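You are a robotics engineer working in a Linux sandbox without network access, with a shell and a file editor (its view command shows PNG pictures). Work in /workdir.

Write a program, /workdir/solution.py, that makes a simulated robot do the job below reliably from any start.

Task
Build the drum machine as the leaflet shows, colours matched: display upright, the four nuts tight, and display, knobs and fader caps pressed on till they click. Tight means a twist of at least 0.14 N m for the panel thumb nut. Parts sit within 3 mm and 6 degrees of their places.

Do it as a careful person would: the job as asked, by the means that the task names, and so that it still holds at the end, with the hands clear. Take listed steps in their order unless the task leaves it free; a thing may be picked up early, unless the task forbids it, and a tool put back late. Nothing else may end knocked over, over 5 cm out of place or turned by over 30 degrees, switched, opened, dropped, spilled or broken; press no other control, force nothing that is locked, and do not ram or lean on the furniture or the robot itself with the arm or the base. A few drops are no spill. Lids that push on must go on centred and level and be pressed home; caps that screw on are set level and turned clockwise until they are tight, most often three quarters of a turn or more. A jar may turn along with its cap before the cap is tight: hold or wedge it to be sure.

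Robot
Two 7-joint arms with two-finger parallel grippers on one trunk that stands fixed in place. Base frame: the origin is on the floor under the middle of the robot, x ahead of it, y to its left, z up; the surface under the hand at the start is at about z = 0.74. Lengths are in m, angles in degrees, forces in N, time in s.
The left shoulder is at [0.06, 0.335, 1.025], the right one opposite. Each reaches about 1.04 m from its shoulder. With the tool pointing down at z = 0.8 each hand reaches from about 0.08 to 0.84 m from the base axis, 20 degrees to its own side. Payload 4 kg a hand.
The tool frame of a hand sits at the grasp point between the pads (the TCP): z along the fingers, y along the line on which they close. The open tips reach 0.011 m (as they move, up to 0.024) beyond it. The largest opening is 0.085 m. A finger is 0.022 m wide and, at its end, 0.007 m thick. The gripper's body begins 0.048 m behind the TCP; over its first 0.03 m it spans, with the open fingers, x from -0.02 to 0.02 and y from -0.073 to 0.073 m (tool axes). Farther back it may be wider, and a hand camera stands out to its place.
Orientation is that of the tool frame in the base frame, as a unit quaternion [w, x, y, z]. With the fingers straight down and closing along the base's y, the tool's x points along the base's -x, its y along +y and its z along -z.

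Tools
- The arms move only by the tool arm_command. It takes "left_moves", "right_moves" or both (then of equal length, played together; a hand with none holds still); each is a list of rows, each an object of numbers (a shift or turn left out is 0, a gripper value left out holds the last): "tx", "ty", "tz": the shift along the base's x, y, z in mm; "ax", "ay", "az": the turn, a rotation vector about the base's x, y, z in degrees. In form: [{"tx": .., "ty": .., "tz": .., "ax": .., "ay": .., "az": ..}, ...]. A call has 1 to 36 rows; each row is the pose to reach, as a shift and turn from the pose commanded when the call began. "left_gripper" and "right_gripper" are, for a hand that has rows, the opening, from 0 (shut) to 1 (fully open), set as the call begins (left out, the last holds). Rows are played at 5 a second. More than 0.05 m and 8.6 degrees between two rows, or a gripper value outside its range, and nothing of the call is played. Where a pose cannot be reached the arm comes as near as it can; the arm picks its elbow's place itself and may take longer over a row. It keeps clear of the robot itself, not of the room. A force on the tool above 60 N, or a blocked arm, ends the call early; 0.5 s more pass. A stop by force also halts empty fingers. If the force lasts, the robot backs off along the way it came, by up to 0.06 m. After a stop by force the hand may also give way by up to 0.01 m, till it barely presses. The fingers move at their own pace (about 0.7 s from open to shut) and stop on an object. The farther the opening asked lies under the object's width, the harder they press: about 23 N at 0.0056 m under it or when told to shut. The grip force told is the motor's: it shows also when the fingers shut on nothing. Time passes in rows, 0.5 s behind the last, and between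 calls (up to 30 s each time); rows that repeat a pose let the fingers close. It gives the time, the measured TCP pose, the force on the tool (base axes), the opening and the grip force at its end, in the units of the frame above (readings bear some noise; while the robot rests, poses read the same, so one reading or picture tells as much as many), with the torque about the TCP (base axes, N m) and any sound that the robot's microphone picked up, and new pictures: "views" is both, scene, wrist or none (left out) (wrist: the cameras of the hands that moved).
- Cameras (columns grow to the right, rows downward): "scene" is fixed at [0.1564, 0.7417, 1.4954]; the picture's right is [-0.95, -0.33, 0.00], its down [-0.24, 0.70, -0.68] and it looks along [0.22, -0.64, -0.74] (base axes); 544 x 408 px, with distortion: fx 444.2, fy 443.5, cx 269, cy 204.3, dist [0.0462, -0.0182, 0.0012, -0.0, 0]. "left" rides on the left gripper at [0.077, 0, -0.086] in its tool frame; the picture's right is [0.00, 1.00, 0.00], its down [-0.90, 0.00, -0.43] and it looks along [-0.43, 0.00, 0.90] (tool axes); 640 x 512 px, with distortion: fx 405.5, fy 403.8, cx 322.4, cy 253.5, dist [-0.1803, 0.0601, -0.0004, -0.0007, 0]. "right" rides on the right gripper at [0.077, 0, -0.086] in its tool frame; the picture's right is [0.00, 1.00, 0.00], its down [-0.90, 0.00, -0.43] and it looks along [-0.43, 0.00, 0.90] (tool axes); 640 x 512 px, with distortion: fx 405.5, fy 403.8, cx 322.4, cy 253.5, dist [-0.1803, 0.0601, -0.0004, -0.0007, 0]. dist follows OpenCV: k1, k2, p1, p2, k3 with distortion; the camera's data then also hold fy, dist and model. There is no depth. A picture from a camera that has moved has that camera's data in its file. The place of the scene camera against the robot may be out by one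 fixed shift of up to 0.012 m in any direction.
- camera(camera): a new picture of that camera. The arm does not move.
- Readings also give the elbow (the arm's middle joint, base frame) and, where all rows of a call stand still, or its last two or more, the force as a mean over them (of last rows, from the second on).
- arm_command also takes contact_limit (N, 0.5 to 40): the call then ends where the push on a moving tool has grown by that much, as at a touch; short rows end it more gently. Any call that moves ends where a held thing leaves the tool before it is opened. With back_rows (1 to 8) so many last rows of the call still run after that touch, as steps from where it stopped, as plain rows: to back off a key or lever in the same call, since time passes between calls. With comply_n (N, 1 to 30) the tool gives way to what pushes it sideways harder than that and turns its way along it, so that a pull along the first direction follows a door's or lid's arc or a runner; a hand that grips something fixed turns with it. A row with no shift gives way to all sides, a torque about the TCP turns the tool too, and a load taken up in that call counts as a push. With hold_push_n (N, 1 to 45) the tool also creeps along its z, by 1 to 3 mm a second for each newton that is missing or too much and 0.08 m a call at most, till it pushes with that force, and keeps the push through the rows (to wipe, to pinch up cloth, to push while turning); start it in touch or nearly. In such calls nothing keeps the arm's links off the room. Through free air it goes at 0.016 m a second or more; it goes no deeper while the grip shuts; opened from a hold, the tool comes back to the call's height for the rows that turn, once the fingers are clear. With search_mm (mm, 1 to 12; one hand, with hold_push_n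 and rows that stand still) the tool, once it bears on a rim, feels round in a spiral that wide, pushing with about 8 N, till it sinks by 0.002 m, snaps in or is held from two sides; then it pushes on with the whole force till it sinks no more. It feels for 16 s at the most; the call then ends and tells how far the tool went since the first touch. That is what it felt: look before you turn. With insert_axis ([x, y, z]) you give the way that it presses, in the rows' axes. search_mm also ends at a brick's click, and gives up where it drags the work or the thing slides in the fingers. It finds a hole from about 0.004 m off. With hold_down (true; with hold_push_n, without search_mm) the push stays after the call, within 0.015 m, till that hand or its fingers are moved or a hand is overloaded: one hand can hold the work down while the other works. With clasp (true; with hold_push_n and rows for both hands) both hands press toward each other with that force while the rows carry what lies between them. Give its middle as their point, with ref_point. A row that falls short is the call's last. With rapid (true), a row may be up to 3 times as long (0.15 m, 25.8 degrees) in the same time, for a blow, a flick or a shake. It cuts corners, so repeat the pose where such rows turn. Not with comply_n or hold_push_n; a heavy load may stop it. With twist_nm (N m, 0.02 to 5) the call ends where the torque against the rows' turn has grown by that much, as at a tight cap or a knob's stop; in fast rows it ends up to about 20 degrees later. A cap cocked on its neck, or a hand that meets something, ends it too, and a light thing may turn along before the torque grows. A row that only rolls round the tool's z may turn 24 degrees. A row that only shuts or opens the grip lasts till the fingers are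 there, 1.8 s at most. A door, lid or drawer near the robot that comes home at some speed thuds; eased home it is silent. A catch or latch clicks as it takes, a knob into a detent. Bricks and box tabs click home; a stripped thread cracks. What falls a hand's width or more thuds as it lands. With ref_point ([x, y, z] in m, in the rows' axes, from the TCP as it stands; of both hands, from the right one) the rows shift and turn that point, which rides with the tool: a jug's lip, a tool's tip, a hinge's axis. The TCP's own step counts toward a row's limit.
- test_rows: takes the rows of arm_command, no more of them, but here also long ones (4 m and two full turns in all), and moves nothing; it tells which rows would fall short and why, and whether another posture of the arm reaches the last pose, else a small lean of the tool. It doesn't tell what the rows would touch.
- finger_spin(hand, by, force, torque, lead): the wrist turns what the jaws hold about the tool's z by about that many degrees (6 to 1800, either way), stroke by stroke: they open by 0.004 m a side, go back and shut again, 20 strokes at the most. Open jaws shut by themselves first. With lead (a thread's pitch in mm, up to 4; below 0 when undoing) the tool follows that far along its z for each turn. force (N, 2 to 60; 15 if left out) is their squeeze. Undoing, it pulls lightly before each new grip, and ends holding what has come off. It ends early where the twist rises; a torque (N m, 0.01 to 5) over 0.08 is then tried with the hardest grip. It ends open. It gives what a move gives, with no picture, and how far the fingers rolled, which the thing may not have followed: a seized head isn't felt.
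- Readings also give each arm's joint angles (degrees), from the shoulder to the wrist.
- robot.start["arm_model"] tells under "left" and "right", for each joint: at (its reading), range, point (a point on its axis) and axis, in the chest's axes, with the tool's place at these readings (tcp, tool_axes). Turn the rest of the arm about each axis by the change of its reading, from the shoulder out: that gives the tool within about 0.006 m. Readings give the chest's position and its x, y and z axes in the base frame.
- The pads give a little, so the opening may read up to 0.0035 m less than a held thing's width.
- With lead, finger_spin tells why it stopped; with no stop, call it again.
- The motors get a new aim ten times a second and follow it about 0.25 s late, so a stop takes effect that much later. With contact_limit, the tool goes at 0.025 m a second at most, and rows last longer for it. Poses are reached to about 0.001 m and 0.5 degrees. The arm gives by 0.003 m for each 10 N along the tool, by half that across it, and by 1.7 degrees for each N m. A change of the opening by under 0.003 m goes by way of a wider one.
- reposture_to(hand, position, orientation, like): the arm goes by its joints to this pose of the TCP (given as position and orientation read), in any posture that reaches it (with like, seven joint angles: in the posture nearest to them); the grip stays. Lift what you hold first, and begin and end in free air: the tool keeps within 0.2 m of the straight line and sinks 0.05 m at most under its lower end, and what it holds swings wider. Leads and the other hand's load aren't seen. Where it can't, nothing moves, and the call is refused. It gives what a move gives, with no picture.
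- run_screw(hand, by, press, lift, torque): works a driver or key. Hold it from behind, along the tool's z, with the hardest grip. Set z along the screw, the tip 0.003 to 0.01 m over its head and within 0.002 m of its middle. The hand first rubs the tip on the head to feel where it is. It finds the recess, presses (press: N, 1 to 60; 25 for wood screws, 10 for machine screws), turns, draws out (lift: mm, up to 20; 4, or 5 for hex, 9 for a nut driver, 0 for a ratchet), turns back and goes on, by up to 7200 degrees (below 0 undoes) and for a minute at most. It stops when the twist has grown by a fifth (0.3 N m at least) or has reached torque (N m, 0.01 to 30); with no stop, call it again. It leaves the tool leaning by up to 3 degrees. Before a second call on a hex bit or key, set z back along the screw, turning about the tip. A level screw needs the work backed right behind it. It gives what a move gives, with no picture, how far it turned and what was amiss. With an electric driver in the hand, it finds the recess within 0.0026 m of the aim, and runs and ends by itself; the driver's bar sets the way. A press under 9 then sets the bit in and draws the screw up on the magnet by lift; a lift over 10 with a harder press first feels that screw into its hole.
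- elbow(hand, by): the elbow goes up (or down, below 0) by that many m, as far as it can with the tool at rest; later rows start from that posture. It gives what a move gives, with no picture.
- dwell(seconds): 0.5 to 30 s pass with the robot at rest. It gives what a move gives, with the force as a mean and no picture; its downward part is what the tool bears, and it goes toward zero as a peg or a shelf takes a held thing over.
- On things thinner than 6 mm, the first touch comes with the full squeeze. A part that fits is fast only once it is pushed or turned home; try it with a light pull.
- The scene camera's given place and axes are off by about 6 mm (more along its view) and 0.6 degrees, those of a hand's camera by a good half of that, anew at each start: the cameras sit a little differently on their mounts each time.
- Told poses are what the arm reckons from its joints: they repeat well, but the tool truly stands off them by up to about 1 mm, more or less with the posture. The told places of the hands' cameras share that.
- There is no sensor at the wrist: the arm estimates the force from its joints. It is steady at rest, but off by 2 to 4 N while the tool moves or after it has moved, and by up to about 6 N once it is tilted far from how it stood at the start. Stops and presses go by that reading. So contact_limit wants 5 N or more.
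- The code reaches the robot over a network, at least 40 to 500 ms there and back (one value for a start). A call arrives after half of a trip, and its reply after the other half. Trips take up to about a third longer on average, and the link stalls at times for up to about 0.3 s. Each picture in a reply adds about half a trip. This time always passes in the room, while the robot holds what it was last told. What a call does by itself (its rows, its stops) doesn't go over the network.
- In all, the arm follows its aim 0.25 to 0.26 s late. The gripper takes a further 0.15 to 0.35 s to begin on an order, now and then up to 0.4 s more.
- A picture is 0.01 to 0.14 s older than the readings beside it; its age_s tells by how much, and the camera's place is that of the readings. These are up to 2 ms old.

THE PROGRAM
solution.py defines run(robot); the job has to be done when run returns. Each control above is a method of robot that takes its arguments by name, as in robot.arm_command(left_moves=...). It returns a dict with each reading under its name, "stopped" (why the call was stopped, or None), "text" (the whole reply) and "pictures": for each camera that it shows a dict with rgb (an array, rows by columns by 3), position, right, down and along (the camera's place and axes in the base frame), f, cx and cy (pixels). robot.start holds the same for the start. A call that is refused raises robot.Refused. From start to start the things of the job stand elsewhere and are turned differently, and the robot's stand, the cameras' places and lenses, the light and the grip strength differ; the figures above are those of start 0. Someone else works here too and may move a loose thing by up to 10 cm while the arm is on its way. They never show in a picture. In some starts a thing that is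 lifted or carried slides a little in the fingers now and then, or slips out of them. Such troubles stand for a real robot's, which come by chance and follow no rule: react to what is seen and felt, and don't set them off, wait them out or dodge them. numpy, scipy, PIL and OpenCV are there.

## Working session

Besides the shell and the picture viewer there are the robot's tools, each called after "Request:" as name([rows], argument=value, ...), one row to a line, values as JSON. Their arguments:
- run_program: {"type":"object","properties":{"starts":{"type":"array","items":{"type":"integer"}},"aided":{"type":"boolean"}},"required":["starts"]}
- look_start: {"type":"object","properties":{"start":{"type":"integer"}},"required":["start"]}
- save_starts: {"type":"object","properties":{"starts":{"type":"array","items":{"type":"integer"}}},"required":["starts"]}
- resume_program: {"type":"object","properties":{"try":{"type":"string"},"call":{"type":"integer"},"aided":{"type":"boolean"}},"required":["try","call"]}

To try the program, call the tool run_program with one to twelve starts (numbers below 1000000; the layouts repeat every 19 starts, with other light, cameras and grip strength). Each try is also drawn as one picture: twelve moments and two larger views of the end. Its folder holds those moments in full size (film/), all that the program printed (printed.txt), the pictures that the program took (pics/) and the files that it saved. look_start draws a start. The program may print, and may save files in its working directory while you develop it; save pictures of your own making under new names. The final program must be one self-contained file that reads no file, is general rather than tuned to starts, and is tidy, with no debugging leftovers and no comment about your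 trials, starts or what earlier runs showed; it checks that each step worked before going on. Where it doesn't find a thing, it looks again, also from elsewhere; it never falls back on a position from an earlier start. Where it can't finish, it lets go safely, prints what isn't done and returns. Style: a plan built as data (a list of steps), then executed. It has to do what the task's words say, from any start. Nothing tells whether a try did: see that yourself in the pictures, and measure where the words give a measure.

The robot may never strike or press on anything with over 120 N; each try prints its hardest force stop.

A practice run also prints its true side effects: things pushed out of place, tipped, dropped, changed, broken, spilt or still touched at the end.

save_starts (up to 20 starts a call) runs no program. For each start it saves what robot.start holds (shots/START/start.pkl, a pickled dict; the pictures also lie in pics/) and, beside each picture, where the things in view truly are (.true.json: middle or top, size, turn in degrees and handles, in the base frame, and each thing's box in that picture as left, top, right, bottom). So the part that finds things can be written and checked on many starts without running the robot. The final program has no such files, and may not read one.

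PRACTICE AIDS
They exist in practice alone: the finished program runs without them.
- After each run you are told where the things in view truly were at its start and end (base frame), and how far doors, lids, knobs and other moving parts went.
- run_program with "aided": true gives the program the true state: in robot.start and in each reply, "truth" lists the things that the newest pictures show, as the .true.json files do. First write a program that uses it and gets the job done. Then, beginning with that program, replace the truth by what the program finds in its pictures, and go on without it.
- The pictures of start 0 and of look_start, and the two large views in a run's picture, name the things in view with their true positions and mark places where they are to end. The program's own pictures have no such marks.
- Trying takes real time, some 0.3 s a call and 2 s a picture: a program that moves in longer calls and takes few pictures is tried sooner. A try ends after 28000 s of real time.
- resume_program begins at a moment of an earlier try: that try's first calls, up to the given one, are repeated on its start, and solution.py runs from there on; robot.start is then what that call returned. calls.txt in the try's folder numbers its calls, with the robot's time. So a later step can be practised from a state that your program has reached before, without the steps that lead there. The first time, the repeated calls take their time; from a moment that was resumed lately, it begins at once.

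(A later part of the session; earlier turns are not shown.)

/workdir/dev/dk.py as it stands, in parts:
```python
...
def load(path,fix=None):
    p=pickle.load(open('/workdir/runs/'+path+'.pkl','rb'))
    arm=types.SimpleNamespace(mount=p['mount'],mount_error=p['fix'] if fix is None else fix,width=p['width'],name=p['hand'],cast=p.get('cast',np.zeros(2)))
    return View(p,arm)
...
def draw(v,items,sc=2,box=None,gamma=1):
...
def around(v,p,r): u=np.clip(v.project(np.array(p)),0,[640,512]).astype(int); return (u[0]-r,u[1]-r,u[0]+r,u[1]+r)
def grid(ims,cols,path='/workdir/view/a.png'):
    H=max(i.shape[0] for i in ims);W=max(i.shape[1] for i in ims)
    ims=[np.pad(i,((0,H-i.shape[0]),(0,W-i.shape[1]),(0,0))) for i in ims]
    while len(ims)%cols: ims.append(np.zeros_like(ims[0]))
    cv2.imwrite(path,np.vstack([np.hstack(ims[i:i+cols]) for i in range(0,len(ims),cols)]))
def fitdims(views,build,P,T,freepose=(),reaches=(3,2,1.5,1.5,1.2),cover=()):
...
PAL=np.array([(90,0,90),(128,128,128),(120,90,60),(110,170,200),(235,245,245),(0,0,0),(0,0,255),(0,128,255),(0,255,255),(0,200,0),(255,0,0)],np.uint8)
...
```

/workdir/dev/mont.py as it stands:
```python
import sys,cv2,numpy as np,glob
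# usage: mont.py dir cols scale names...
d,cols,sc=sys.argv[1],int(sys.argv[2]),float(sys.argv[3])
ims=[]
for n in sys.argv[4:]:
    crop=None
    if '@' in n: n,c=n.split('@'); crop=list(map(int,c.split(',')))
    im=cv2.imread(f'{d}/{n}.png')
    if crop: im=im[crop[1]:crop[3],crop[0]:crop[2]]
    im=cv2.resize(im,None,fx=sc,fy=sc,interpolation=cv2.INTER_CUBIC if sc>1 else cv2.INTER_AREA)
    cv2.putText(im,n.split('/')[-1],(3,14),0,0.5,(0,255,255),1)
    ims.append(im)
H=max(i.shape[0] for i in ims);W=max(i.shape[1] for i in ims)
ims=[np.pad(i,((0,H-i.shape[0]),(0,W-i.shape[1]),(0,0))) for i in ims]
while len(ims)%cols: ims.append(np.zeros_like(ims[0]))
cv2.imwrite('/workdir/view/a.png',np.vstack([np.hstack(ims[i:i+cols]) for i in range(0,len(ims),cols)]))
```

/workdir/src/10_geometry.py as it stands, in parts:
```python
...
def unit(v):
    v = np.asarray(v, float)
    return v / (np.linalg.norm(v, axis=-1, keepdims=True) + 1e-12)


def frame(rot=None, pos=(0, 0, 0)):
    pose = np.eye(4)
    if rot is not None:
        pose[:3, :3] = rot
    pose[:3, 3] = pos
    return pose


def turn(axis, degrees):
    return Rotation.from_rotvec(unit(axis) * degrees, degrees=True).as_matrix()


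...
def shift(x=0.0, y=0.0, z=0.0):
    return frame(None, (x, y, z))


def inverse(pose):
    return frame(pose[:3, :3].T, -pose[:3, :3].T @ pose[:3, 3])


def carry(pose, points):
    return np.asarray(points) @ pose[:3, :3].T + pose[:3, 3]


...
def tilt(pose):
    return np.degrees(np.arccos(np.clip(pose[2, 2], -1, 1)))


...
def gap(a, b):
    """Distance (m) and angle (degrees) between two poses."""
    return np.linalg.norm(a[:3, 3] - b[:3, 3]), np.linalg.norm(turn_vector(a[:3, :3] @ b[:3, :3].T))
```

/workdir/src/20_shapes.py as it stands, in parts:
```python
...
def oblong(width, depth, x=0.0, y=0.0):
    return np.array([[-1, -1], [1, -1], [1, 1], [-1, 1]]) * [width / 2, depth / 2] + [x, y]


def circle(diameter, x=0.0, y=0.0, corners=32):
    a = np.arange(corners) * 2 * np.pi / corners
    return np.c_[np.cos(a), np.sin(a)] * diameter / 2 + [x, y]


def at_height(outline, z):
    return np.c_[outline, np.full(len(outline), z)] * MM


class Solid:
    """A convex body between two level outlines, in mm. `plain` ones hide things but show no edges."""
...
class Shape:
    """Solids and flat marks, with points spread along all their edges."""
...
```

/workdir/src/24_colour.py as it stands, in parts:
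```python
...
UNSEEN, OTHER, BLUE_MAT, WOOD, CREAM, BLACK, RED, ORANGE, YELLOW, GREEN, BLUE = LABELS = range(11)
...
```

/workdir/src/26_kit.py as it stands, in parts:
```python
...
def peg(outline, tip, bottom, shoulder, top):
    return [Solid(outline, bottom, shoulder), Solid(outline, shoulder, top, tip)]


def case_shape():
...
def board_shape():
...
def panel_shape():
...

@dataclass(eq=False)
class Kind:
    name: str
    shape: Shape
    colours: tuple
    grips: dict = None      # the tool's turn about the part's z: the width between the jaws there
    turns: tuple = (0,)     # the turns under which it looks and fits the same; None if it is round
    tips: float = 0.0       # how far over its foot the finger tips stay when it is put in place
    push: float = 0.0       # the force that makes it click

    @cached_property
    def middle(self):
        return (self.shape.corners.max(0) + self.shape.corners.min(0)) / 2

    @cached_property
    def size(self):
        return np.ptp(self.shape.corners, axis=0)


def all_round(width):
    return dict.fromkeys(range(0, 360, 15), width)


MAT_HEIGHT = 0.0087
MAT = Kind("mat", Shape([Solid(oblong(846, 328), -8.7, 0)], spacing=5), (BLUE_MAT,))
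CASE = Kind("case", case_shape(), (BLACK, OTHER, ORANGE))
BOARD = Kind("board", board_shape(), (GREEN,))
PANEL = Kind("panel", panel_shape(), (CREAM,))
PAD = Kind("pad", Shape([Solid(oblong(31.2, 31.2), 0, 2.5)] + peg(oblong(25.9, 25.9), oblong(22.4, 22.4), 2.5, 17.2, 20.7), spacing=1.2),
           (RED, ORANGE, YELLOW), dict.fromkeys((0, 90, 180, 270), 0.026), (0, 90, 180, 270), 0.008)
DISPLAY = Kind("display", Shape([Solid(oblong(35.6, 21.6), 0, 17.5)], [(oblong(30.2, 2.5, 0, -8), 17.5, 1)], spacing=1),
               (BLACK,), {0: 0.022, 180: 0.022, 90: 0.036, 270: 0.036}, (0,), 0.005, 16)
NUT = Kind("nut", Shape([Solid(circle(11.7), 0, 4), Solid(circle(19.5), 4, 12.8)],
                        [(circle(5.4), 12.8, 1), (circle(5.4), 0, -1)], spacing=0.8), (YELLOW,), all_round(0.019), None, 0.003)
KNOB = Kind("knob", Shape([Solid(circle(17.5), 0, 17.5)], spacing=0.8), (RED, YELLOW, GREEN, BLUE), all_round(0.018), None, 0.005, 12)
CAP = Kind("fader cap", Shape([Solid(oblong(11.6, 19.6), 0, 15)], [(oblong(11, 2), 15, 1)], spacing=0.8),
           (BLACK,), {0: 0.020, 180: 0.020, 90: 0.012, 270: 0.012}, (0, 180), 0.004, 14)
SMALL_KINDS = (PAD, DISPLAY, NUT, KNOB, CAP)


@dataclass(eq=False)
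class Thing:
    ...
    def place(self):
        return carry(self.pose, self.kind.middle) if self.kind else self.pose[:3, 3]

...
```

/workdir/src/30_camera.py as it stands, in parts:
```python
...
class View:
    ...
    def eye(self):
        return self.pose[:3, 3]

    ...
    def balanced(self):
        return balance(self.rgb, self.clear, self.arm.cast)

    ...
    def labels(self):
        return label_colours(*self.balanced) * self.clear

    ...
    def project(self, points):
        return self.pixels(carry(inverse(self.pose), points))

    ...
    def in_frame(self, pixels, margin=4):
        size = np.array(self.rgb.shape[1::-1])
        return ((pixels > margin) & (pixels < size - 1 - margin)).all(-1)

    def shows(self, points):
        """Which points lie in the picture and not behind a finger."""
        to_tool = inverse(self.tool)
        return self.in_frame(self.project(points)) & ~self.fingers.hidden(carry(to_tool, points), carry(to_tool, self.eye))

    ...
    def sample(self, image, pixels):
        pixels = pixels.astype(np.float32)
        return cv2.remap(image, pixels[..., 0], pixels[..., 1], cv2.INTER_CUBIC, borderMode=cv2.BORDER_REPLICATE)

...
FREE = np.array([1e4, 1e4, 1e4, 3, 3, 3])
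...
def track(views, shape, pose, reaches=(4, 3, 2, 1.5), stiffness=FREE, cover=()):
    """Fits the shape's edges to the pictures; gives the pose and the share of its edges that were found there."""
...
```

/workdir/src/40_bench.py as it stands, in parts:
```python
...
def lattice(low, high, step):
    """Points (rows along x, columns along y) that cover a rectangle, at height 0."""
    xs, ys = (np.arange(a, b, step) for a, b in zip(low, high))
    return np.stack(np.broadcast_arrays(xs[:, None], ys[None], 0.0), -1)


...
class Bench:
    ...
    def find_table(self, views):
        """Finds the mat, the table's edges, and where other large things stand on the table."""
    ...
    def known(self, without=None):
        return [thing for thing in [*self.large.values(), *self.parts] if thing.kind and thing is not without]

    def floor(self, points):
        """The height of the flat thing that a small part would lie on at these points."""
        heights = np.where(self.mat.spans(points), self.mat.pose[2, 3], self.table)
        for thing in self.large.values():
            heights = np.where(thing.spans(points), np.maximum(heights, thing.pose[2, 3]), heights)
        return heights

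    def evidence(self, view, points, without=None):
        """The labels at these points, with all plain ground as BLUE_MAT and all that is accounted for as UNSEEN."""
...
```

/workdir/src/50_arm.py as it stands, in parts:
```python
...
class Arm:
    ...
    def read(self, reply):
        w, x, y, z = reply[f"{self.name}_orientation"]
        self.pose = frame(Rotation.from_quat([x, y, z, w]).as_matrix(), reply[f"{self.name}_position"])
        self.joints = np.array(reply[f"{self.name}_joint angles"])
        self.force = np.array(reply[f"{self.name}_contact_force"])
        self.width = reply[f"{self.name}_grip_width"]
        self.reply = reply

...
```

View /workdir/view/a.png

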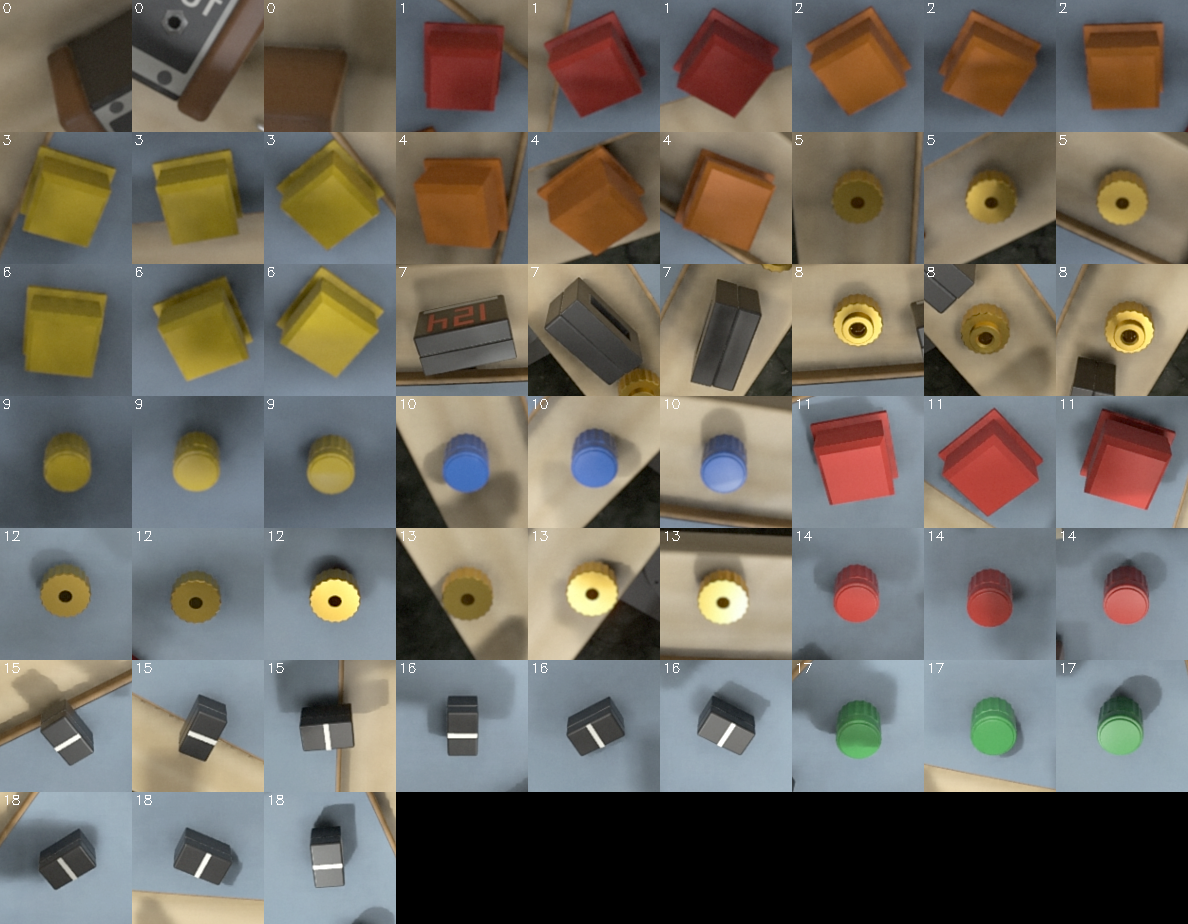

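```bash
cd /workdir && ls runs/015_start0/pics | grep png; ls runs/011_start0/*.png; python3 dev/mont.py runs/019_start0 2 1 sv0 sv3 sv4 sv7
```

```text
255_right.png
259_right.png
262_right.png
264_right.png
266_right.png
275_right.png
278_right.png
282_right.png
283_right.png
297_right.png
307_right.png
308_right.png
runs/011_start0/film.png
runs/011_start0/ph0.png
runs/011_start0/ph1.png
runs/011_start0/ph2.png
runs/011_start0/ph3.png
runs/011_start0/ph4.png
runs/011_start0/ph5.png
runs/011_start0/ppre.png
runs/011_start0/rb0.png
runs/011_start0/rb1.png
runs/011_start0/rb2.png
runs/011_start0/rp0.png
runs/011_start0/rp1.png
runs/011_start0/rp2.png
runs/011_start0/ye2_a.png
runs/011_start0/ye2_a0.png
runs/011_start0/ye2_b.png
runs/011_start0/ye2_c.png
runs/011_start0/ye2_d.png
```

View /workdir/runs/015_start0/film.png

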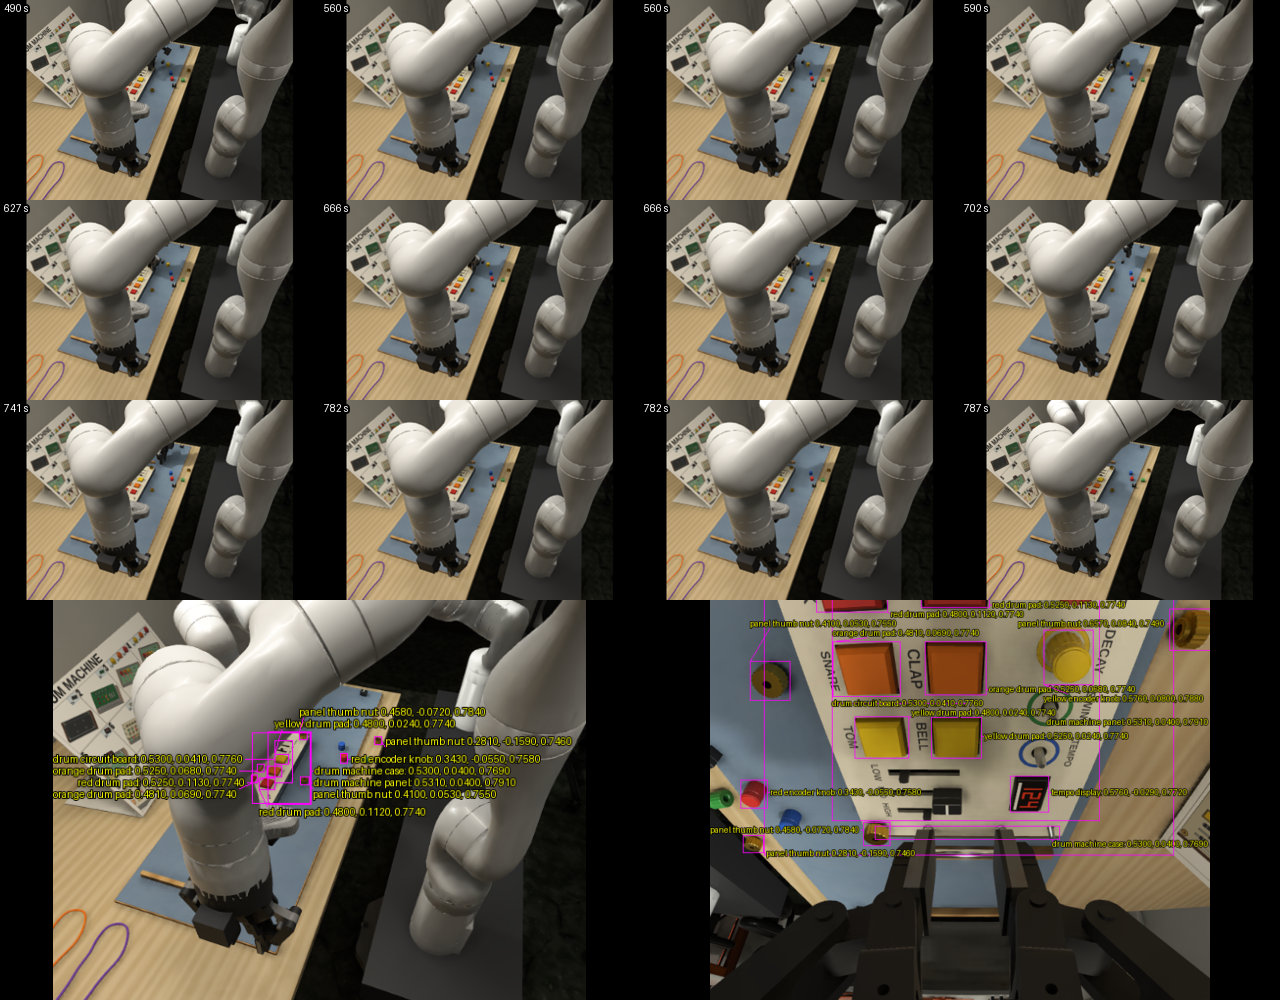

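```bash
cd /workdir && ls runs/007_start0/*.pkl runs/008_start0/*.pkl runs/010_start0/*.pkl| xargs -n1 basename | tr '\n' ' '; cat > /tmp/r.py <<'E'
import sys; sys.path.insert(0,'/workdir/dev')
from dk import *
def rect(vs,c,z):
    P=lattice((-.13,-.16),(.13,.16),.001)+[c[0],c[1],z]
    out=[]
    for v in vs:
        u=v.project(P); im=v.sample(v.rgb,u); ok=v.in_frame(u)&(carry(inverse(v.pose),P)[...,2]>0); im[~ok]=0
        im=np.ascontiguousarray(im[::-1,::-1,::-1])
        for k in range(-100,101,50):
            cv2.line(im,(160+k,0),(160+k,8),(0,255,255)); cv2.line(im,(0,130+k),(8,130+k),(0,255,255))
        out.append(im)
    return out
import glob
def best(c,runs):
    V=[load(f[14:-4]) for r in runs for f in sorted(glob.glob(f'/workdir/runs/{r}/*.pkl'))]
    P=lattice((-.1,-.13),(.1,.13),.02).reshape(-1,3)+[c[0],c[1],.761]
    V.sort(key=lambda v:-v.shows(P).sum()); return V[:4]
grid(rect(best((.55,.33),['008_start0','010_start0']),(.55,.33),.761)+rect(best((.547,-.25),['012_start0','014_start0','015_start0']),(.547,-.25),.761),4)
E
python3 /tmp/r.py
```

```text
after.pkl case0.pkl case1.pkl case2.pkl cl0.pkl cl1.pkl cl2.pkl cl3.pkl cl4.pkl cr0.pkl cr1.pkl cr2.pkl cr3.pkl cr4.pkl held0.pkl held1.pkl held2.pkl held3.pkl held4.pkl pre.pkl disp_a.pkl disp_b.pkl disp_c.pkl disp_d.pkl end.pkl or1_a.pkl or1_b.pkl or1_c.pkl or1_d.pkl or2_a.pkl or2_b.pkl or2_c.pkl or2_d.pkl red_a.pkl red_b.pkl red_c.pkl red_d.pkl ye_a.pkl ye_b.pkl ye_c.pkl ye_d.pkl red2_a.pkl red2_a0.pkl red2_b.pkl red2_c.pkl red2_d.pkl 
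```

View /workdir/view/a.png

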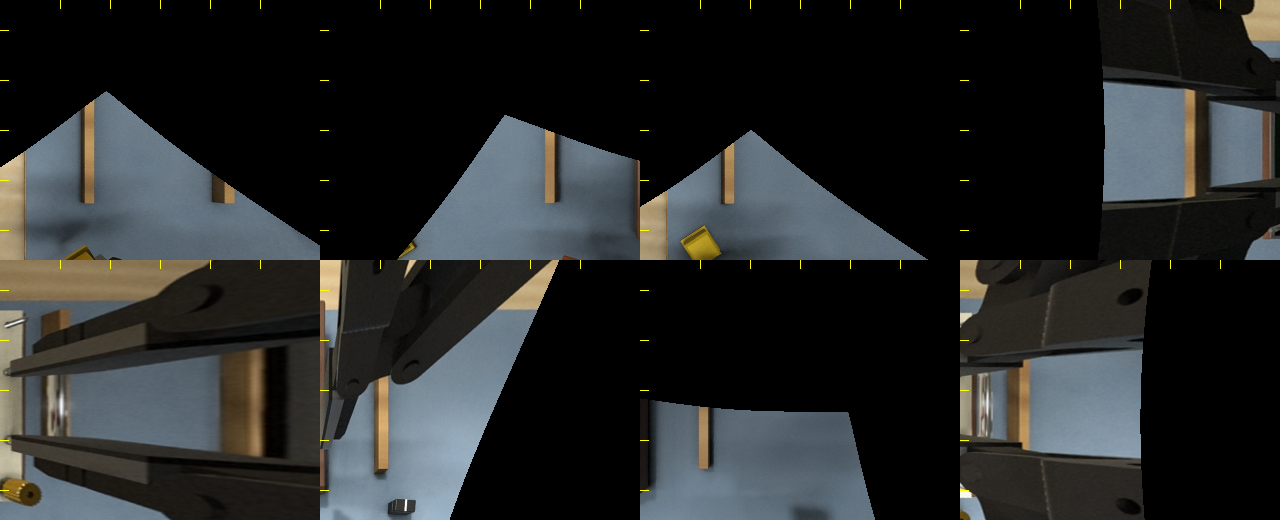

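```bash
cd /workdir && cat >> dev/dk.py <<'E'

def loadworld(run):
    V=[load(f[14:-4]) for f in sorted(glob.glob(f'/workdir/runs/{run}/sv*.pkl'))]
    w=pickle.load(open(f'/workdir/runs/{run}/world.pkl','rb'))
    b=Bench(); b.find_table(V)
    for k in (BOARD,PANEL,CASE): b.large[k]=Thing(k,w['large'][k.name])
    b.parts=[Thing(None,shift(*p),c,br) for p,c,br in w['cands']]
    W=[[load(f'{run}/p{n}_{i}') for i in range(3)] for n in range(len(b.parts))]
    return b,V,W
E
cat > /tmp/r.py <<'E'
import sys; sys.path.insert(0,'/workdir/dev')
from dk import *
ims=[]
for run,sel in (('018_start1',(2,4,5,9,10,12,14,16,17)),('018_start3',(4,5,7,8,9,10,13,15,17,18))):
    b,V,W=loadworld(run)
    for n in sel:
        p=b.parts[n].place
        P=lattice(p[:2]-.035,p[:2]+.035,.0007)+Z*p[2]
        for v in W[n]:
            ims.append(np.hstack([v.sample(v.rgb,v.project(P))[...,::-1],PAL[b.evidence(v,P)]]))
grid(ims,6)
E
python3 /tmp/r.py
```

```text
(no output)
```

View /workdir/view/a.png

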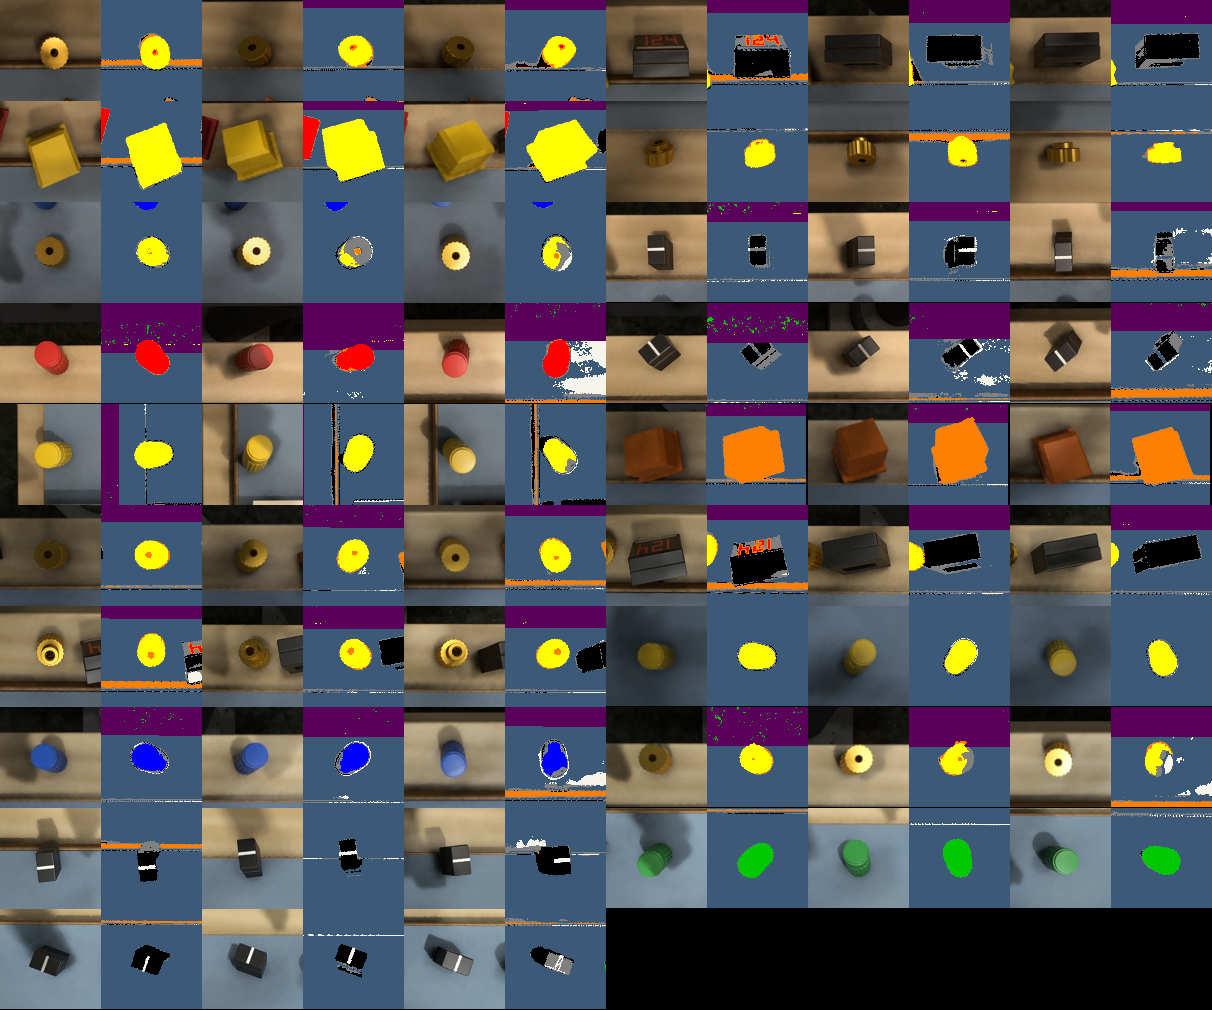

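```bash
cd /workdir && python3 - <<'E'
p='src/26_kit.py'; s=open(p).read()
old=s[s.index("@dataclass(eq=False)\nclass Kind"):s.index("@dataclass(eq=False)\nclass Thing")]
new='''@dataclass
class Sign:
    """Two patches (mm) on a part's top or underside, and by how much the first is lighter, or redder, than the second."""
    inner: np.ndarray
    outer: np.ndarray
    z: float
    contrast: float
    redness: bool = False


def dots(width, depth, x=0.0, y=0.0):
    return np.array(list(itertools.product(np.linspace(-0.5, 0.5, 13), np.linspace(-0.5, 0.5, 7)))) * [width, depth] + [x, y]


@dataclass(eq=False)
class Kind:
    name: str
    shape: Shape
    colours: tuple
    grips: dict = None      # the tool's turn about the part's z: the width between the jaws there
    turns: tuple = (0,)     # the turns under which it looks and fits the same; None if it is round
    tips: float = 0.0       # how far over its foot the finger tips stay when it is put in place
    push: float = 0.0       # the force that makes it click
    signs: tuple = ()

    @cached_property
    def middle(self):
        return (self.shape.corners.max(0) + self.shape.corners.min(0)) / 2

    @cached_property
    def size(self):
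        return np.ptp(self.shape.corners, axis=0)


def all_round(width):
    return dict.fromkeys(range(0, 360, 15), width)


def rails(x, length, top):
    return Kind("rails", Shape([Solid(oblong(11, length, at, 0), top - 12, top) for at in (-x, x)], spacing=20), (WOOD,))


MAT_HEIGHT = 0.0087
MAT = Kind("mat", Shape([Solid(oblong(846, 328), -8.7, 0)], spacing=5), (BLUE_MAT,))
CASE = Kind("case", case_shape(), (BLACK, OTHER, ORANGE))
BOARD = Kind("board", board_shape(), (GREEN,))
PANEL = Kind("panel", panel_shape(), (CREAM,))
RAILS = {BOARD: rails(70, 146, -2), PANEL: rails(95, 158, -3)}
PAD = Kind("pad", Shape([Solid(oblong(31.2, 31.2), 0, 2.5)] + peg(oblong(25.9, 25.9), oblong(22.4, 22.4), 2.5, 17.2, 20.7), spacing=1.2),
           (RED, ORANGE, YELLOW), dict.fromkeys((0, 90, 180, 270), 0.026), (0, 90, 180, 270), 0.008)
DISPLAY = Kind("display", Shape([Solid(oblong(35.6, 21.6), 0, 17.5)], [(oblong(30.2, 2.5, 0, -8), 17.5, 1)], spacing=1),
               (BLACK,), {0: 0.022, 180: 0.022, 90: 0.036, 270: 0.036}, (0,), 0.005, 16,
               (Sign(dots(26, 1, 0, -8), dots(26, 1, 0, 8.5), 17.5, 0.8), Sign(dots(22, 9, 0, 1), dots(30, 0, 0, 9.7), 17.5, 0.15, True),
                Sign(dots(22, 9), dots(30, 0, 0, 9.7), 0, 0, True)))
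NUT = Kind("nut", Shape([Solid(circle(11.7), 0, 4), Solid(circle(19.5), 4, 12.8)], [(circle(5.4), 12.8, 1), (circle(5.4), 0, -1)], spacing=0.8),
           (YELLOW,), all_round(0.019), None, 0.003, 0, (Sign(circle(2.5), circle(9), 12.8, -0.5), Sign(circle(2.5), circle(8.5), 0, -0.5)))
KNOB = Kind("knob", Shape([Solid(circle(17.5), 0, 17.5)], spacing=0.8), (RED, YELLOW, GREEN, BLUE), all_round(0.018), None, 0.005, 12,
            (Sign(circle(3), circle(11), 17.5, 0), Sign(circle(3), circle(12), 0, -0.4)))
CAP = Kind("fader cap", Shape([Solid(oblong(11.6, 19.6), 0, 15)], [(oblong(11, 2), 15, 1)], spacing=0.8),
           (BLACK,), {0: 0.020, 180: 0.020, 90: 0.012, 270: 0.012}, (0, 180), 0.004, 14,
           (Sign(dots(8, 0.6), np.r_[dots(8, 2, 0, -5), dots(8, 2, 0, 5)], 15, 0.5),))
SMALL_KINDS = (PAD, DISPLAY, NUT, KNOB, CAP)


'''
s=s.replace(old,new); open(p,'w').write(s)
E
cat > src/42_recognise.py <<'E'


# ---------------------------------------------------------------- telling what a small part is, and how it lies

@cache
def attitudes(kind):
    """Rotations spread over all the ways in which a part can lie."""
    spins = [0] if kind.turns is None else range(0, min(180, 360 // len(kind.turns)), 15)
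    found = []
    for slope in np.linspace(0, 180, 9)[:9 if kind in (PAD, NUT) else 5]:
        for bearing in np.linspace(0, 360, max(1, round(16 * np.sin(np.radians(slope)))), endpoint=False):
            found += [turn(Z, bearing) @ turn(Y, slope) @ turn(Z, spin) for spin in spins]
    return np.array(found)


def lookalikes(kind, pose):
    """The poses in which the part fills about the same room."""
    turns = {PAD: [], NUT: [(X, 180)], KNOB: [(X, 180)], CAP: [(X, 180)],
             DISPLAY: [(X, 180), (Y, 180), (Z, 180), (X, 90), (X, -90), (Y + Z, 180), (Y - Z, 180)]}[kind]
    return [pose] + [pose @ shift(*kind.middle) @ frame(turn(*about)) @ shift(*-kind.middle) for about in turns]


def signs_seen(views, kind, pose):
    """From -1 to 1: how well the marks on the part's top and underside agree with this pose."""
    agreement, weights = 0.0, 0.3
    for view, sign in itertools.product(views, kind.signs):
        inner, outer = (carry(pose, at_height(patch, sign.z)) for patch in (sign.inner, sign.outer))
        facing = unit(view.eye - inner.mean(0)) @ pose[:3, 2] * (1 if sign.z else -1)
        if facing > 0.2 and view.shows(np.r_[inner, outer]).all():
            tint, light = view.balanced
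            image = np.ascontiguousarray(tint[..., 0]) if sign.redness else light
            first, second = (view.sample(image, view.project(points)[None]).mean() for points in (inner, outer))
            share = (first - second) / sign.contrast if sign.contrast else 1 - abs(first - second) / (0.15 if sign.redness else 0.4)
            agreement += facing * (2 * np.clip(share, 0, 1) - 1)
            weights += facing
    return agreement / weights


class Sighting:
    """What a few close pictures show round one place, each laid out on the level plane through it."""
    STEP, HALF = 0.001, 0.042

    def __init__(self, bench, views, part):
        self.bench, self.views, self.place = bench, views, part.place
        self.low = self.place[:2] - self.HALF
        points = lattice(self.low, self.place[:2] + self.HALF, self.STEP) + Z * self.place[2]
        self.labels = [bench.evidence(view, points, part) for view in views]
        self.core = np.linalg.norm(points - self.place, axis=-1) < 0.012

    def colours(self):
        """The colours that fill a fair share of the place."""
        counts = np.bincount(np.concatenate([labels[self.core] for labels in self.labels]), minlength=len(LABELS))
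        return [colour for colour in range(BLACK, BLUE + 1) if counts[colour] > 0.12 * counts[OTHER:].sum()]

    def votes(self, kind, colour):
        """For each picture, how much each cell speaks for or against being that part."""
        worth = np.full(len(LABELS), -0.6, np.float32)
        worth[[UNSEEN, OTHER, CREAM, BLUE_MAT]] = 0, 0.1, -0.1, -1
        worth[{NUT: [ORANGE], DISPLAY: [RED, ORANGE]}.get(kind, [BLACK])] = 0.1 if kind in (NUT, DISPLAY) else -0.2
        worth[colour] = 1
        return [worth[labels] for labels in self.labels]

    def support(self, votes, corners):
        """The votes within the outline of each of these sets of corners."""
        totals = np.zeros(len(corners))
        for view, cells in zip(self.views, votes):
            rays = corners - view.eye
            flat = view.eye[:2] + rays[..., :2] * (self.place[2] - view.eye[2]) / rays[..., 2:]
            for k, points in enumerate((16 * (flat - self.low)[..., ::-1] / self.STEP).astype(np.int32)):
                mask = cv2.fillConvexPoly(np.zeros_like(cells), cv2.convexHull(points), 1.0, shift=4)
                totals[k] += cells.ravel() @ mask.ravel()
        return totals

    def climb(self, votes, kind, centre, rot, steps):
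        """Shifts and turns the part while that gains votes."""
        corners = kind.shape.corners - kind.middle
        for distance, angle in steps:
            moves = [(np.zeros(3), np.eye(3))] + [(axis * distance, np.eye(3)) for axis in (X, Y, Z, -X, -Y, -Z)]
            moves += [(np.zeros(3), turn(axis, angle)) for axis in (X, Y, Z, -X, -Y, -Z) if angle]
            for _ in range(8):
                totals = self.support(votes, np.array([corners @ (spin @ rot).T + centre + way for way, spin in moves]))
                way, spin = moves[totals.argmax()]
                centre, rot = centre + way, spin @ rot
                if not totals.argmax():
                    break
        return totals.max(), centre, rot

    def outlines(self, kind, colour):
        """A few poses in which the part's outline fits the patch of this colour, with their votes."""
        votes, corners = self.votes(kind, colour), kind.shape.corners - kind.middle
        _, centre, _ = self.climb(votes, kind, self.place, np.eye(3), ((0.004, 0), (0.002, 0), (0.001, 0)))
        rots = attitudes(kind)
        totals = self.support(votes, corners @ rots.transpose(0, 2, 1) + centre)
        upright = np.argmax(np.where(rots[:, 2, 2] > 0.99, totals, -np.inf))
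        chosen = []
        for k in [upright, *np.argsort(-totals)]:
            if len(chosen) < 4 and all(abs(rots[k][:, 2] @ rots[other][:, 2]) < 0.8 for other in chosen):
                chosen.append(k)
        found = [self.climb(votes, kind, centre, rots[k], ((0.0015, 10), (0.0007, 5))) for k in chosen]
        found.append(self.climb(votes, kind, centre, rots[upright], ((0.0007, 0),)))
        return [(total, kind, colour, frame(rot, at - rot @ kind.middle)) for total, at, rot in found]

    def judge(self, kind, colour, pose, most):
        """Fits the edges from this pose on; gives a merit and the part."""
        cover = [(thing.kind.shape, thing.pose) for thing in self.bench.known() if thing.kind is CASE]
        pose, edges = track(self.views, kind.shape, pose, (5, 3, 2, 1.5), FREE, cover)
        corners = carry(pose, kind.shape.corners)
        filled = self.support(self.votes(kind, colour), corners[None])[0] / most
        sunk = self.bench.floor(carry(pose, kind.middle)) - MAT_HEIGHT - corners[:, 2].min()
        merit = filled + edges + 0.25 * signs_seen(self.views, kind, pose) - max(0.0, sunk) / 0.01
        return merit, edges, Thing(kind, pose, colour)

    def recognise(self):
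        """The small part that explains the pictures best, or None."""
        guesses = [guess for colour in self.colours() for kind in SMALL_KINDS if colour in kind.colours for guess in self.outlines(kind, colour)]
        most = max((guess[0] for guess in guesses), default=0)
        if most < 70 * len(self.views):
            return []
        verdicts, tried = [], []
        for total, kind, colour, guess in sorted(guesses, key=lambda guess: -guess[0]):
            for pose in lookalikes(kind, guess) if total > 0.8 * most else ():
                if not any(kind is other and alike(kind, pose, earlier, 0.002, 9) for other, earlier in tried):
                    tried.append((kind, pose))
                    verdicts.append(self.judge(kind, colour, pose, most))
        return sorted(verdicts, key=lambda verdict: -verdict[0])


def alike(kind, a, b, distance, angle):
    """Whether two poses of a part differ by no more than this, its symmetry aside."""
    if kind.turns is None:
        off = tilt(inverse(a) @ b)
    else:
        off = min(gap(a @ frame(turn(Z, spin)), b)[1] for spin in kind.turns)
    return off < angle and np.linalg.norm(carry(a, kind.middle) - carry(b, kind.middle)) < distance
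E
cat > dev/t_rec.py <<'E'
import sys,time; sys.path.insert(0,'/workdir/dev')
from dk import *
NAMES='- other mat wood cream black red orange yellow green blue'.split()
sub=eval(sys.argv[1]); ims=[]
for run in sys.argv[2:]:
    b,V,W=loadworld(run)
    for n,p in enumerate(b.parts):
        vs=[W[n][i] for i in sub]
        for v in vs: v.labels
        t=time.time(); r=Sighting(b,vs,p).recognise(); t=time.time()-t
        if not r: print(n,'none'); continue
        m,e,th=r[0]
        riv=next((x for x in r if x[2].kind is not th.kind or not alike(th.kind,th.pose,x[2].pose,.003,12)),None)
        low=carry(th.pose,th.kind.shape.corners)[:,2].min()
        print(f"{n:2} {NAMES[th.colour]:6} {th.kind.name:9} m{m:.2f} e{e:.2f} s{signs_seen(vs,th.kind,th.pose):5.2f} {np.round(th.place*1e3,1)} t{tilt(th.pose):.0f} low{low*1e3:.1f} n{len(r)} {t:.1f}s",f"| {riv[2].kind.name} t{tilt(riv[2].pose):.0f} {riv[0]-m:.2f}" if riv else '')
        ims+=[draw(v,[(th.kind.shape,th.pose)],1,around(v,th.place,60),.7) for v in vs]
grid(ims,12 if len(sub)!=3 else 12)
E
python3 dev/t_rec.py 0,1,2 018_start1 018_start3
```

```text
 0 red    pad       m1.73 e0.73 s 0.00 [282.7 347.4 759.5] t1 low748.9 n3 0.2s | pad t171 -0.58
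 1 orange pad       m1.53 e0.52 s 0.00 [307.8 205.1 759.4] t0 low748.8 n4 0.2s | pad t151 -0.55
 2 yellow nut       m1.85 e0.63 s 0.89 [256.  188.4 747.5] t21 low739.4 n12 0.4s | knob t172 -0.45
 3 yellow nut       m1.89 e0.69 s 0.90 [376.9 149.5 754.8] t2 low748.2 n16 0.5s | knob t171 -0.39
 4 black  fader cap m1.28 e0.30 s 0.00 [245.8  96.7 760.7] t124 low750.7 n8 0.3s | fader cap t130 -0.05
 5 yellow pad       m1.60 e0.60 s 0.00 [255.2  42.3 756.8] t20 low740.3 n4 0.2s | pad t6 -0.33
 6 orange pad       m1.67 e0.67 s 0.00 [354.7  24.1 759.6] t0 low749.1 n4 0.2s | pad t154 -0.72
 7 red    pad       m1.75 e0.75 s 0.00 [239.9  -9.5 750.3] t0 low739.8 n4 0.2s | pad t107 -0.67
 8 yellow pad       m1.72 e0.72 s 0.00 [276.  -72.7 759.3] t1 low748.8 n2 0.2s | pad t154 -0.79
 9 yellow nut       m1.80 e0.62 s 0.72 [608.4 -81.5 748.9] t91 low739.1 n10 0.4s | nut t98 -0.50
10 yellow nut       m1.89 e0.72 s 0.90 [ 339.  -116.6  754.8] t1 low748.2 n10 0.4s | nut t11 -0.26
11 blue   knob      m1.97 e0.76 s 0.82 [ 295.8 -125.5  756.5] t0 low747.7 n8 0.2s | knob t180 -0.41
12 black  fader cap m1.88 e0.80 s 0.89 [ 247.2 -130.7  747.1] t0 low739.6 n10 0.3s | fader cap t179 -0.22
13 black  fader cap m1.83 e0.80 s 0.90 [ 312.  -193.5  755.8] t1 low748.2 n8 0.3s | fader cap t179 -0.22
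14 red    knob      m1.93 e0.74 s 0.83 [ 229.  -247.4  747.5] t0 low738.7 n9 0.3s | knob t180 -0.42
15 green  knob      m1.74 e0.51 s 0.86 [ 359.1 -265.7  756.7] t1 low747.8 n8 0.2s | knob t180 -0.44
16 black  fader cap m1.90 e0.73 s 0.89 [ 231.7 -368.6  746.7] t1 low739.1 n10 0.3s | fader cap t179 -0.20
17 yellow knob      m1.87 e0.69 s 0.74 [ 378.2 -470.4  756.7] t1 low747.8 n14 0.5s | knob t179 -0.41
 0 black  display   m1.32 e0.13 s 0.76 [693.9 712.9 755.1] t167 low742.1 n40 1.3s | display t134 -0.04
 1 red    pad       m1.39 e0.38 s 0.00 [419.5 400.6 758.7] t1 low748.0 n4 0.2s | pad t163 -0.39
 2 orange pad       m1.53 e0.52 s 0.00 [437.6 345.6 759.2] t0 low748.7 n2 0.1s | pad t159 -0.48
 3 yellow pad       m1.50 e0.50 s 0.00 [381.5 299.5 759. ] t1 low748.4 n4 0.2s | pad t156 -0.55
 4 orange pad       m1.43 e0.42 s 0.00 [346.  221.5 754.2] t19 low739.4 n4 0.2s | pad t161 -0.22
 5 yellow nut       m1.71 e0.49 s 0.90 [343.4 167.6 745.7] t3 low739.0 n12 0.4s | nut t22 -0.25
 6 yellow pad       m1.53 e0.54 s 0.00 [416.5 128.4 759. ] t1 low748.5 n4 0.2s | pad t162 -0.48
 7 black  fader cap m1.27 e0.30 s 0.00 [340.5 103.7 760. ] t112 low750.8 n32 1.0s | fader cap t164 -0.04
 8 yellow nut       m1.86 e0.64 s 0.90 [338.7  67.6 746.2] t179 low739.7 n10 0.4s | nut t3 -0.01
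 9 yellow knob      m1.77 e0.56 s 0.80 [474.7  48.7 756.4] t1 low747.6 n10 0.3s | knob t179 -0.43
10 blue   knob      m1.92 e0.72 s 0.84 [337.5  -6.4 747.1] t0 low738.4 n8 0.2s | knob t180 -0.43
11 red    pad       m1.67 e0.67 s 0.00 [394.5 -49.7 759.7] t1 low749.2 n4 0.2s | pad t163 -0.61
12 yellow nut       m1.85 e0.68 s 0.90 [455.7 -54.4 755.4] t1 low748.9 n14 0.5s | nut t14 -0.19
13 yellow nut       m1.80 e0.59 s 0.90 [330.4 -83.5 745.5] t2 low738.9 n16 0.5s | nut t40 -0.45
14 red    knob      m1.92 e0.72 s 0.82 [ 492.9 -145.4  757.2] t1 low748.3 n8 0.3s | knob t179 -0.39
15 black  fader cap m1.64 e0.63 s 0.90 [ 370.7 -148.6  756.6] t2 low748.9 n4 0.2s | fader cap t177 -0.25
16 black  fader cap m1.93 e0.80 s 0.90 [ 461.9 -205.6  756.7] t1 low749.0 n10 0.3s | fader cap t179 -0.22
17 green  knob      m1.95 e0.76 s 0.74 [ 397.8 -253.6  756.9] t1 low748.1 n8 0.2s | knob t179 -0.37
18 black  fader cap m1.81 e0.72 s 0.90 [ 390.8 -304.7  756.4] t1 low748.8 n10 0.3s | fader cap t179 -0.22
```

```bash
cd /workdir && cat > /tmp/r.py <<'E'
import sys; sys.path.insert(0,'/workdir/dev')
from dk import *
ims=[]
for run,n in (('018_start1',4),('018_start3',7)):
    b,V,W=loadworld(run); p=b.parts[n]; print(p.place,p.breadth)
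    S=Sighting(b,W[n],p)
    for k in (DISPLAY,CAP):
        for g in S.outlines(k,BLACK): print(k.name,round(g[0]),np.round(carry(g[3],k.middle)*1e3,1),np.round(g[3][:3,2],2))
    g=max(S.outlines(DISPLAY,BLACK),key=lambda g:g[0])
    ims+=[draw(v,[(DISPLAY.shape,g[3])],2,around(v,p.place,70),.6) for v in W[n]]
b,V,W=loadworld('018_start3')
ims+=[draw(v,[],4,around(v,b.parts[n].place,35),.7) for n,v in ((17,W[17][2]),(14,W[14][1]),(8,W[8][1]))]
grid(ims,3)
E
python3 /tmp/r.py
```

```text
[0.24406639 0.09432365 0.749     ] 0.03104834939252005
display 827 [236.1  96.8 757. ] [0. 0. 1.]
display 870 [237.6  95.3 756.3] [-0.46  0.4   0.79]
display 868 [236.8  95.3 757. ] [-0.3  -0.39  0.87]
display 782 [236.1  96.8 756.3] [-0. -1. -0.]
display 824 [236.1  95.3 757. ] [0. 0. 1.]
fader cap 1422 [246.1  97.3 761. ] [0.   0.17 0.98]
fader cap 1422 [246.1  96.5 760.2] [-0.79  0.2   0.58]
fader cap 1415 [246.1  96.6 760.3] [0.82 0.   0.57]
fader cap 1414 [246.1  96.6 760.2] [-0.82  0.   -0.57]
fader cap 1411 [246.1  97.3 761. ] [0. 0. 1.]
[0.33981915 0.1072766  0.749     ] 0.027422618401604176
display 1381 [337.4 106.8 758.7] [ 0.7  -0.07  0.71]
display 1318 [336.  107.6 761. ] [-0.49 -0.84  0.23]
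display 1011 [332.3 108.3 758. ] [-0.4  -0.53  0.74]
display 1327 [336.7 108.3 761.6] [0.73 0.27 0.63]
display 1071 [332.2 108.3 758.7] [0. 0. 1.]
fader cap 1468 [340.8 105.6 760.3] [-0.02 -0.26  0.97]
fader cap 1446 [340.8 104.8 760.3] [-0.96 -0.17  0.24]
fader cap 1451 [340.8 104.8 761. ] [0.57 0.   0.82]
fader cap 1458 [340.8 106.3 759.5] [-0.1  -0.25  0.96]
fader cap 1421 [340.8 104.9 760.3] [0. 0. 1.]
```

View /workdir/view/a.png

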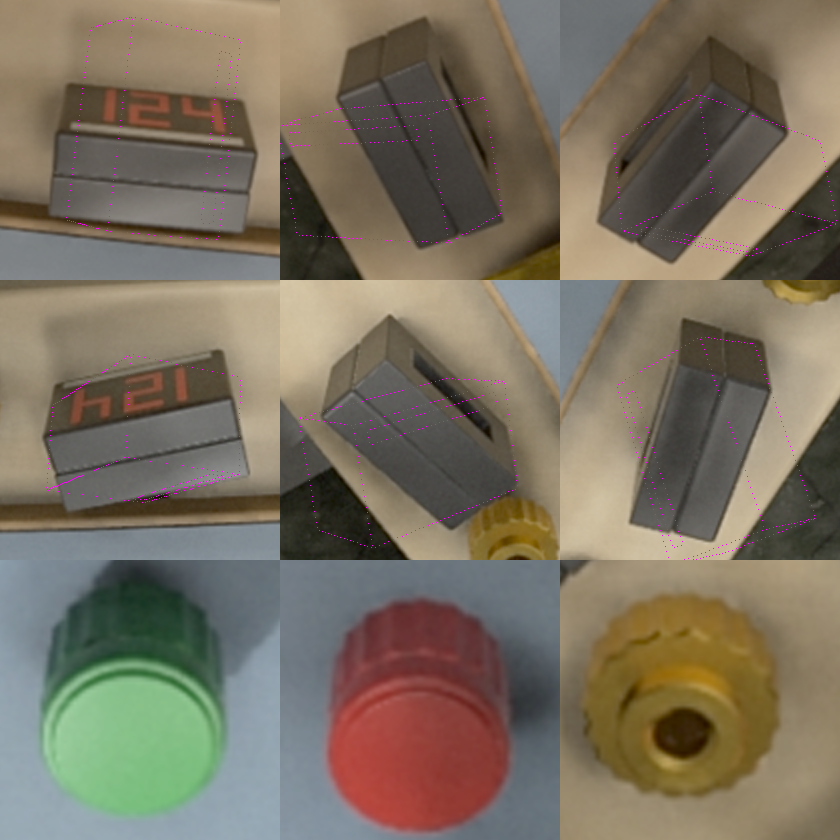

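```bash
cd /workdir && cat > /tmp/r.py <<'E'
import sys; sys.path.insert(0,'/workdir/dev')
from dk import *
for run,ns in (('018_start1',(11,14,17)),('018_start3',(10,14,17))):
    b,V,W=loadworld(run)
    for n in ns:
        p=b.parts[n]; th=Sighting(b,W[n],p).recognise()[0][2]
        T=frame(np.eye(3),(*th.place[:2],b.floor(th.place)))
        fitdims(W[n],lambda d,h,d2,h2,z0:Shape([Solid(circle(d),z0,h),Solid(circle(d2),h,h2)],spacing=.8),dict(d=17.5,h=16.5,d2=15.4,h2=17.5,z0=0),T,(0,1),(2,1.5,1.2,1.2))
b,V,W=loadworld('018_start1'); ims=[]
for n in (4,12,16):
  for v in W[n]:
    x=around(v,b.parts[n].place,60); L=v.balanced[1][x[1]:x[3],x[0]:x[2]]
    ims.append(cv2.applyColorMap(np.clip((L+2)*100,0,255).astype(np.uint8),cv2.COLORMAP_TURBO))
bar=cv2.applyColorMap(np.tile(np.linspace(0,255,120).astype(np.uint8),(120,1)),cv2.COLORMAP_TURBO)
for k in range(5): bar[:30,int(k*50/255*119)]=255
grid([cv2.resize(i,None,fx=1.5,fy=1.5) for i in ims+[bar]],5)
E
python3 /tmp/r.py
```

```text
d=17.48, h=16.45, d2=15.37, h2=18.01, z0=-0.01 | [ 295.81 -125.57  748.7 ] hd 0.00 tilt 0.00
d=17.50, h=16.10, d2=15.41, h2=17.69, z0=-0.30 | [ 228.94 -247.39  740.  ] hd 0.00 tilt 0.00
d=17.46, h=16.67, d2=15.44, h2=18.28, z0=0.34 | [ 378.24 -470.37  748.7 ] hd 0.00 tilt 0.00
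d=17.43, h=15.71, d2=15.41, h2=17.63, z0=-0.47 | [337.57  -6.45 740.  ] hd 0.00 tilt 0.00
d=17.29, h=17.02, d2=15.31, h2=18.64, z0=0.56 | [ 492.8  -145.36  748.7 ] hd 0.00 tilt 0.00
d=17.37, h=16.91, d2=15.47, h2=18.46, z0=0.39 | [ 397.71 -253.63  748.7 ] hd 0.00 tilt 0.00
```

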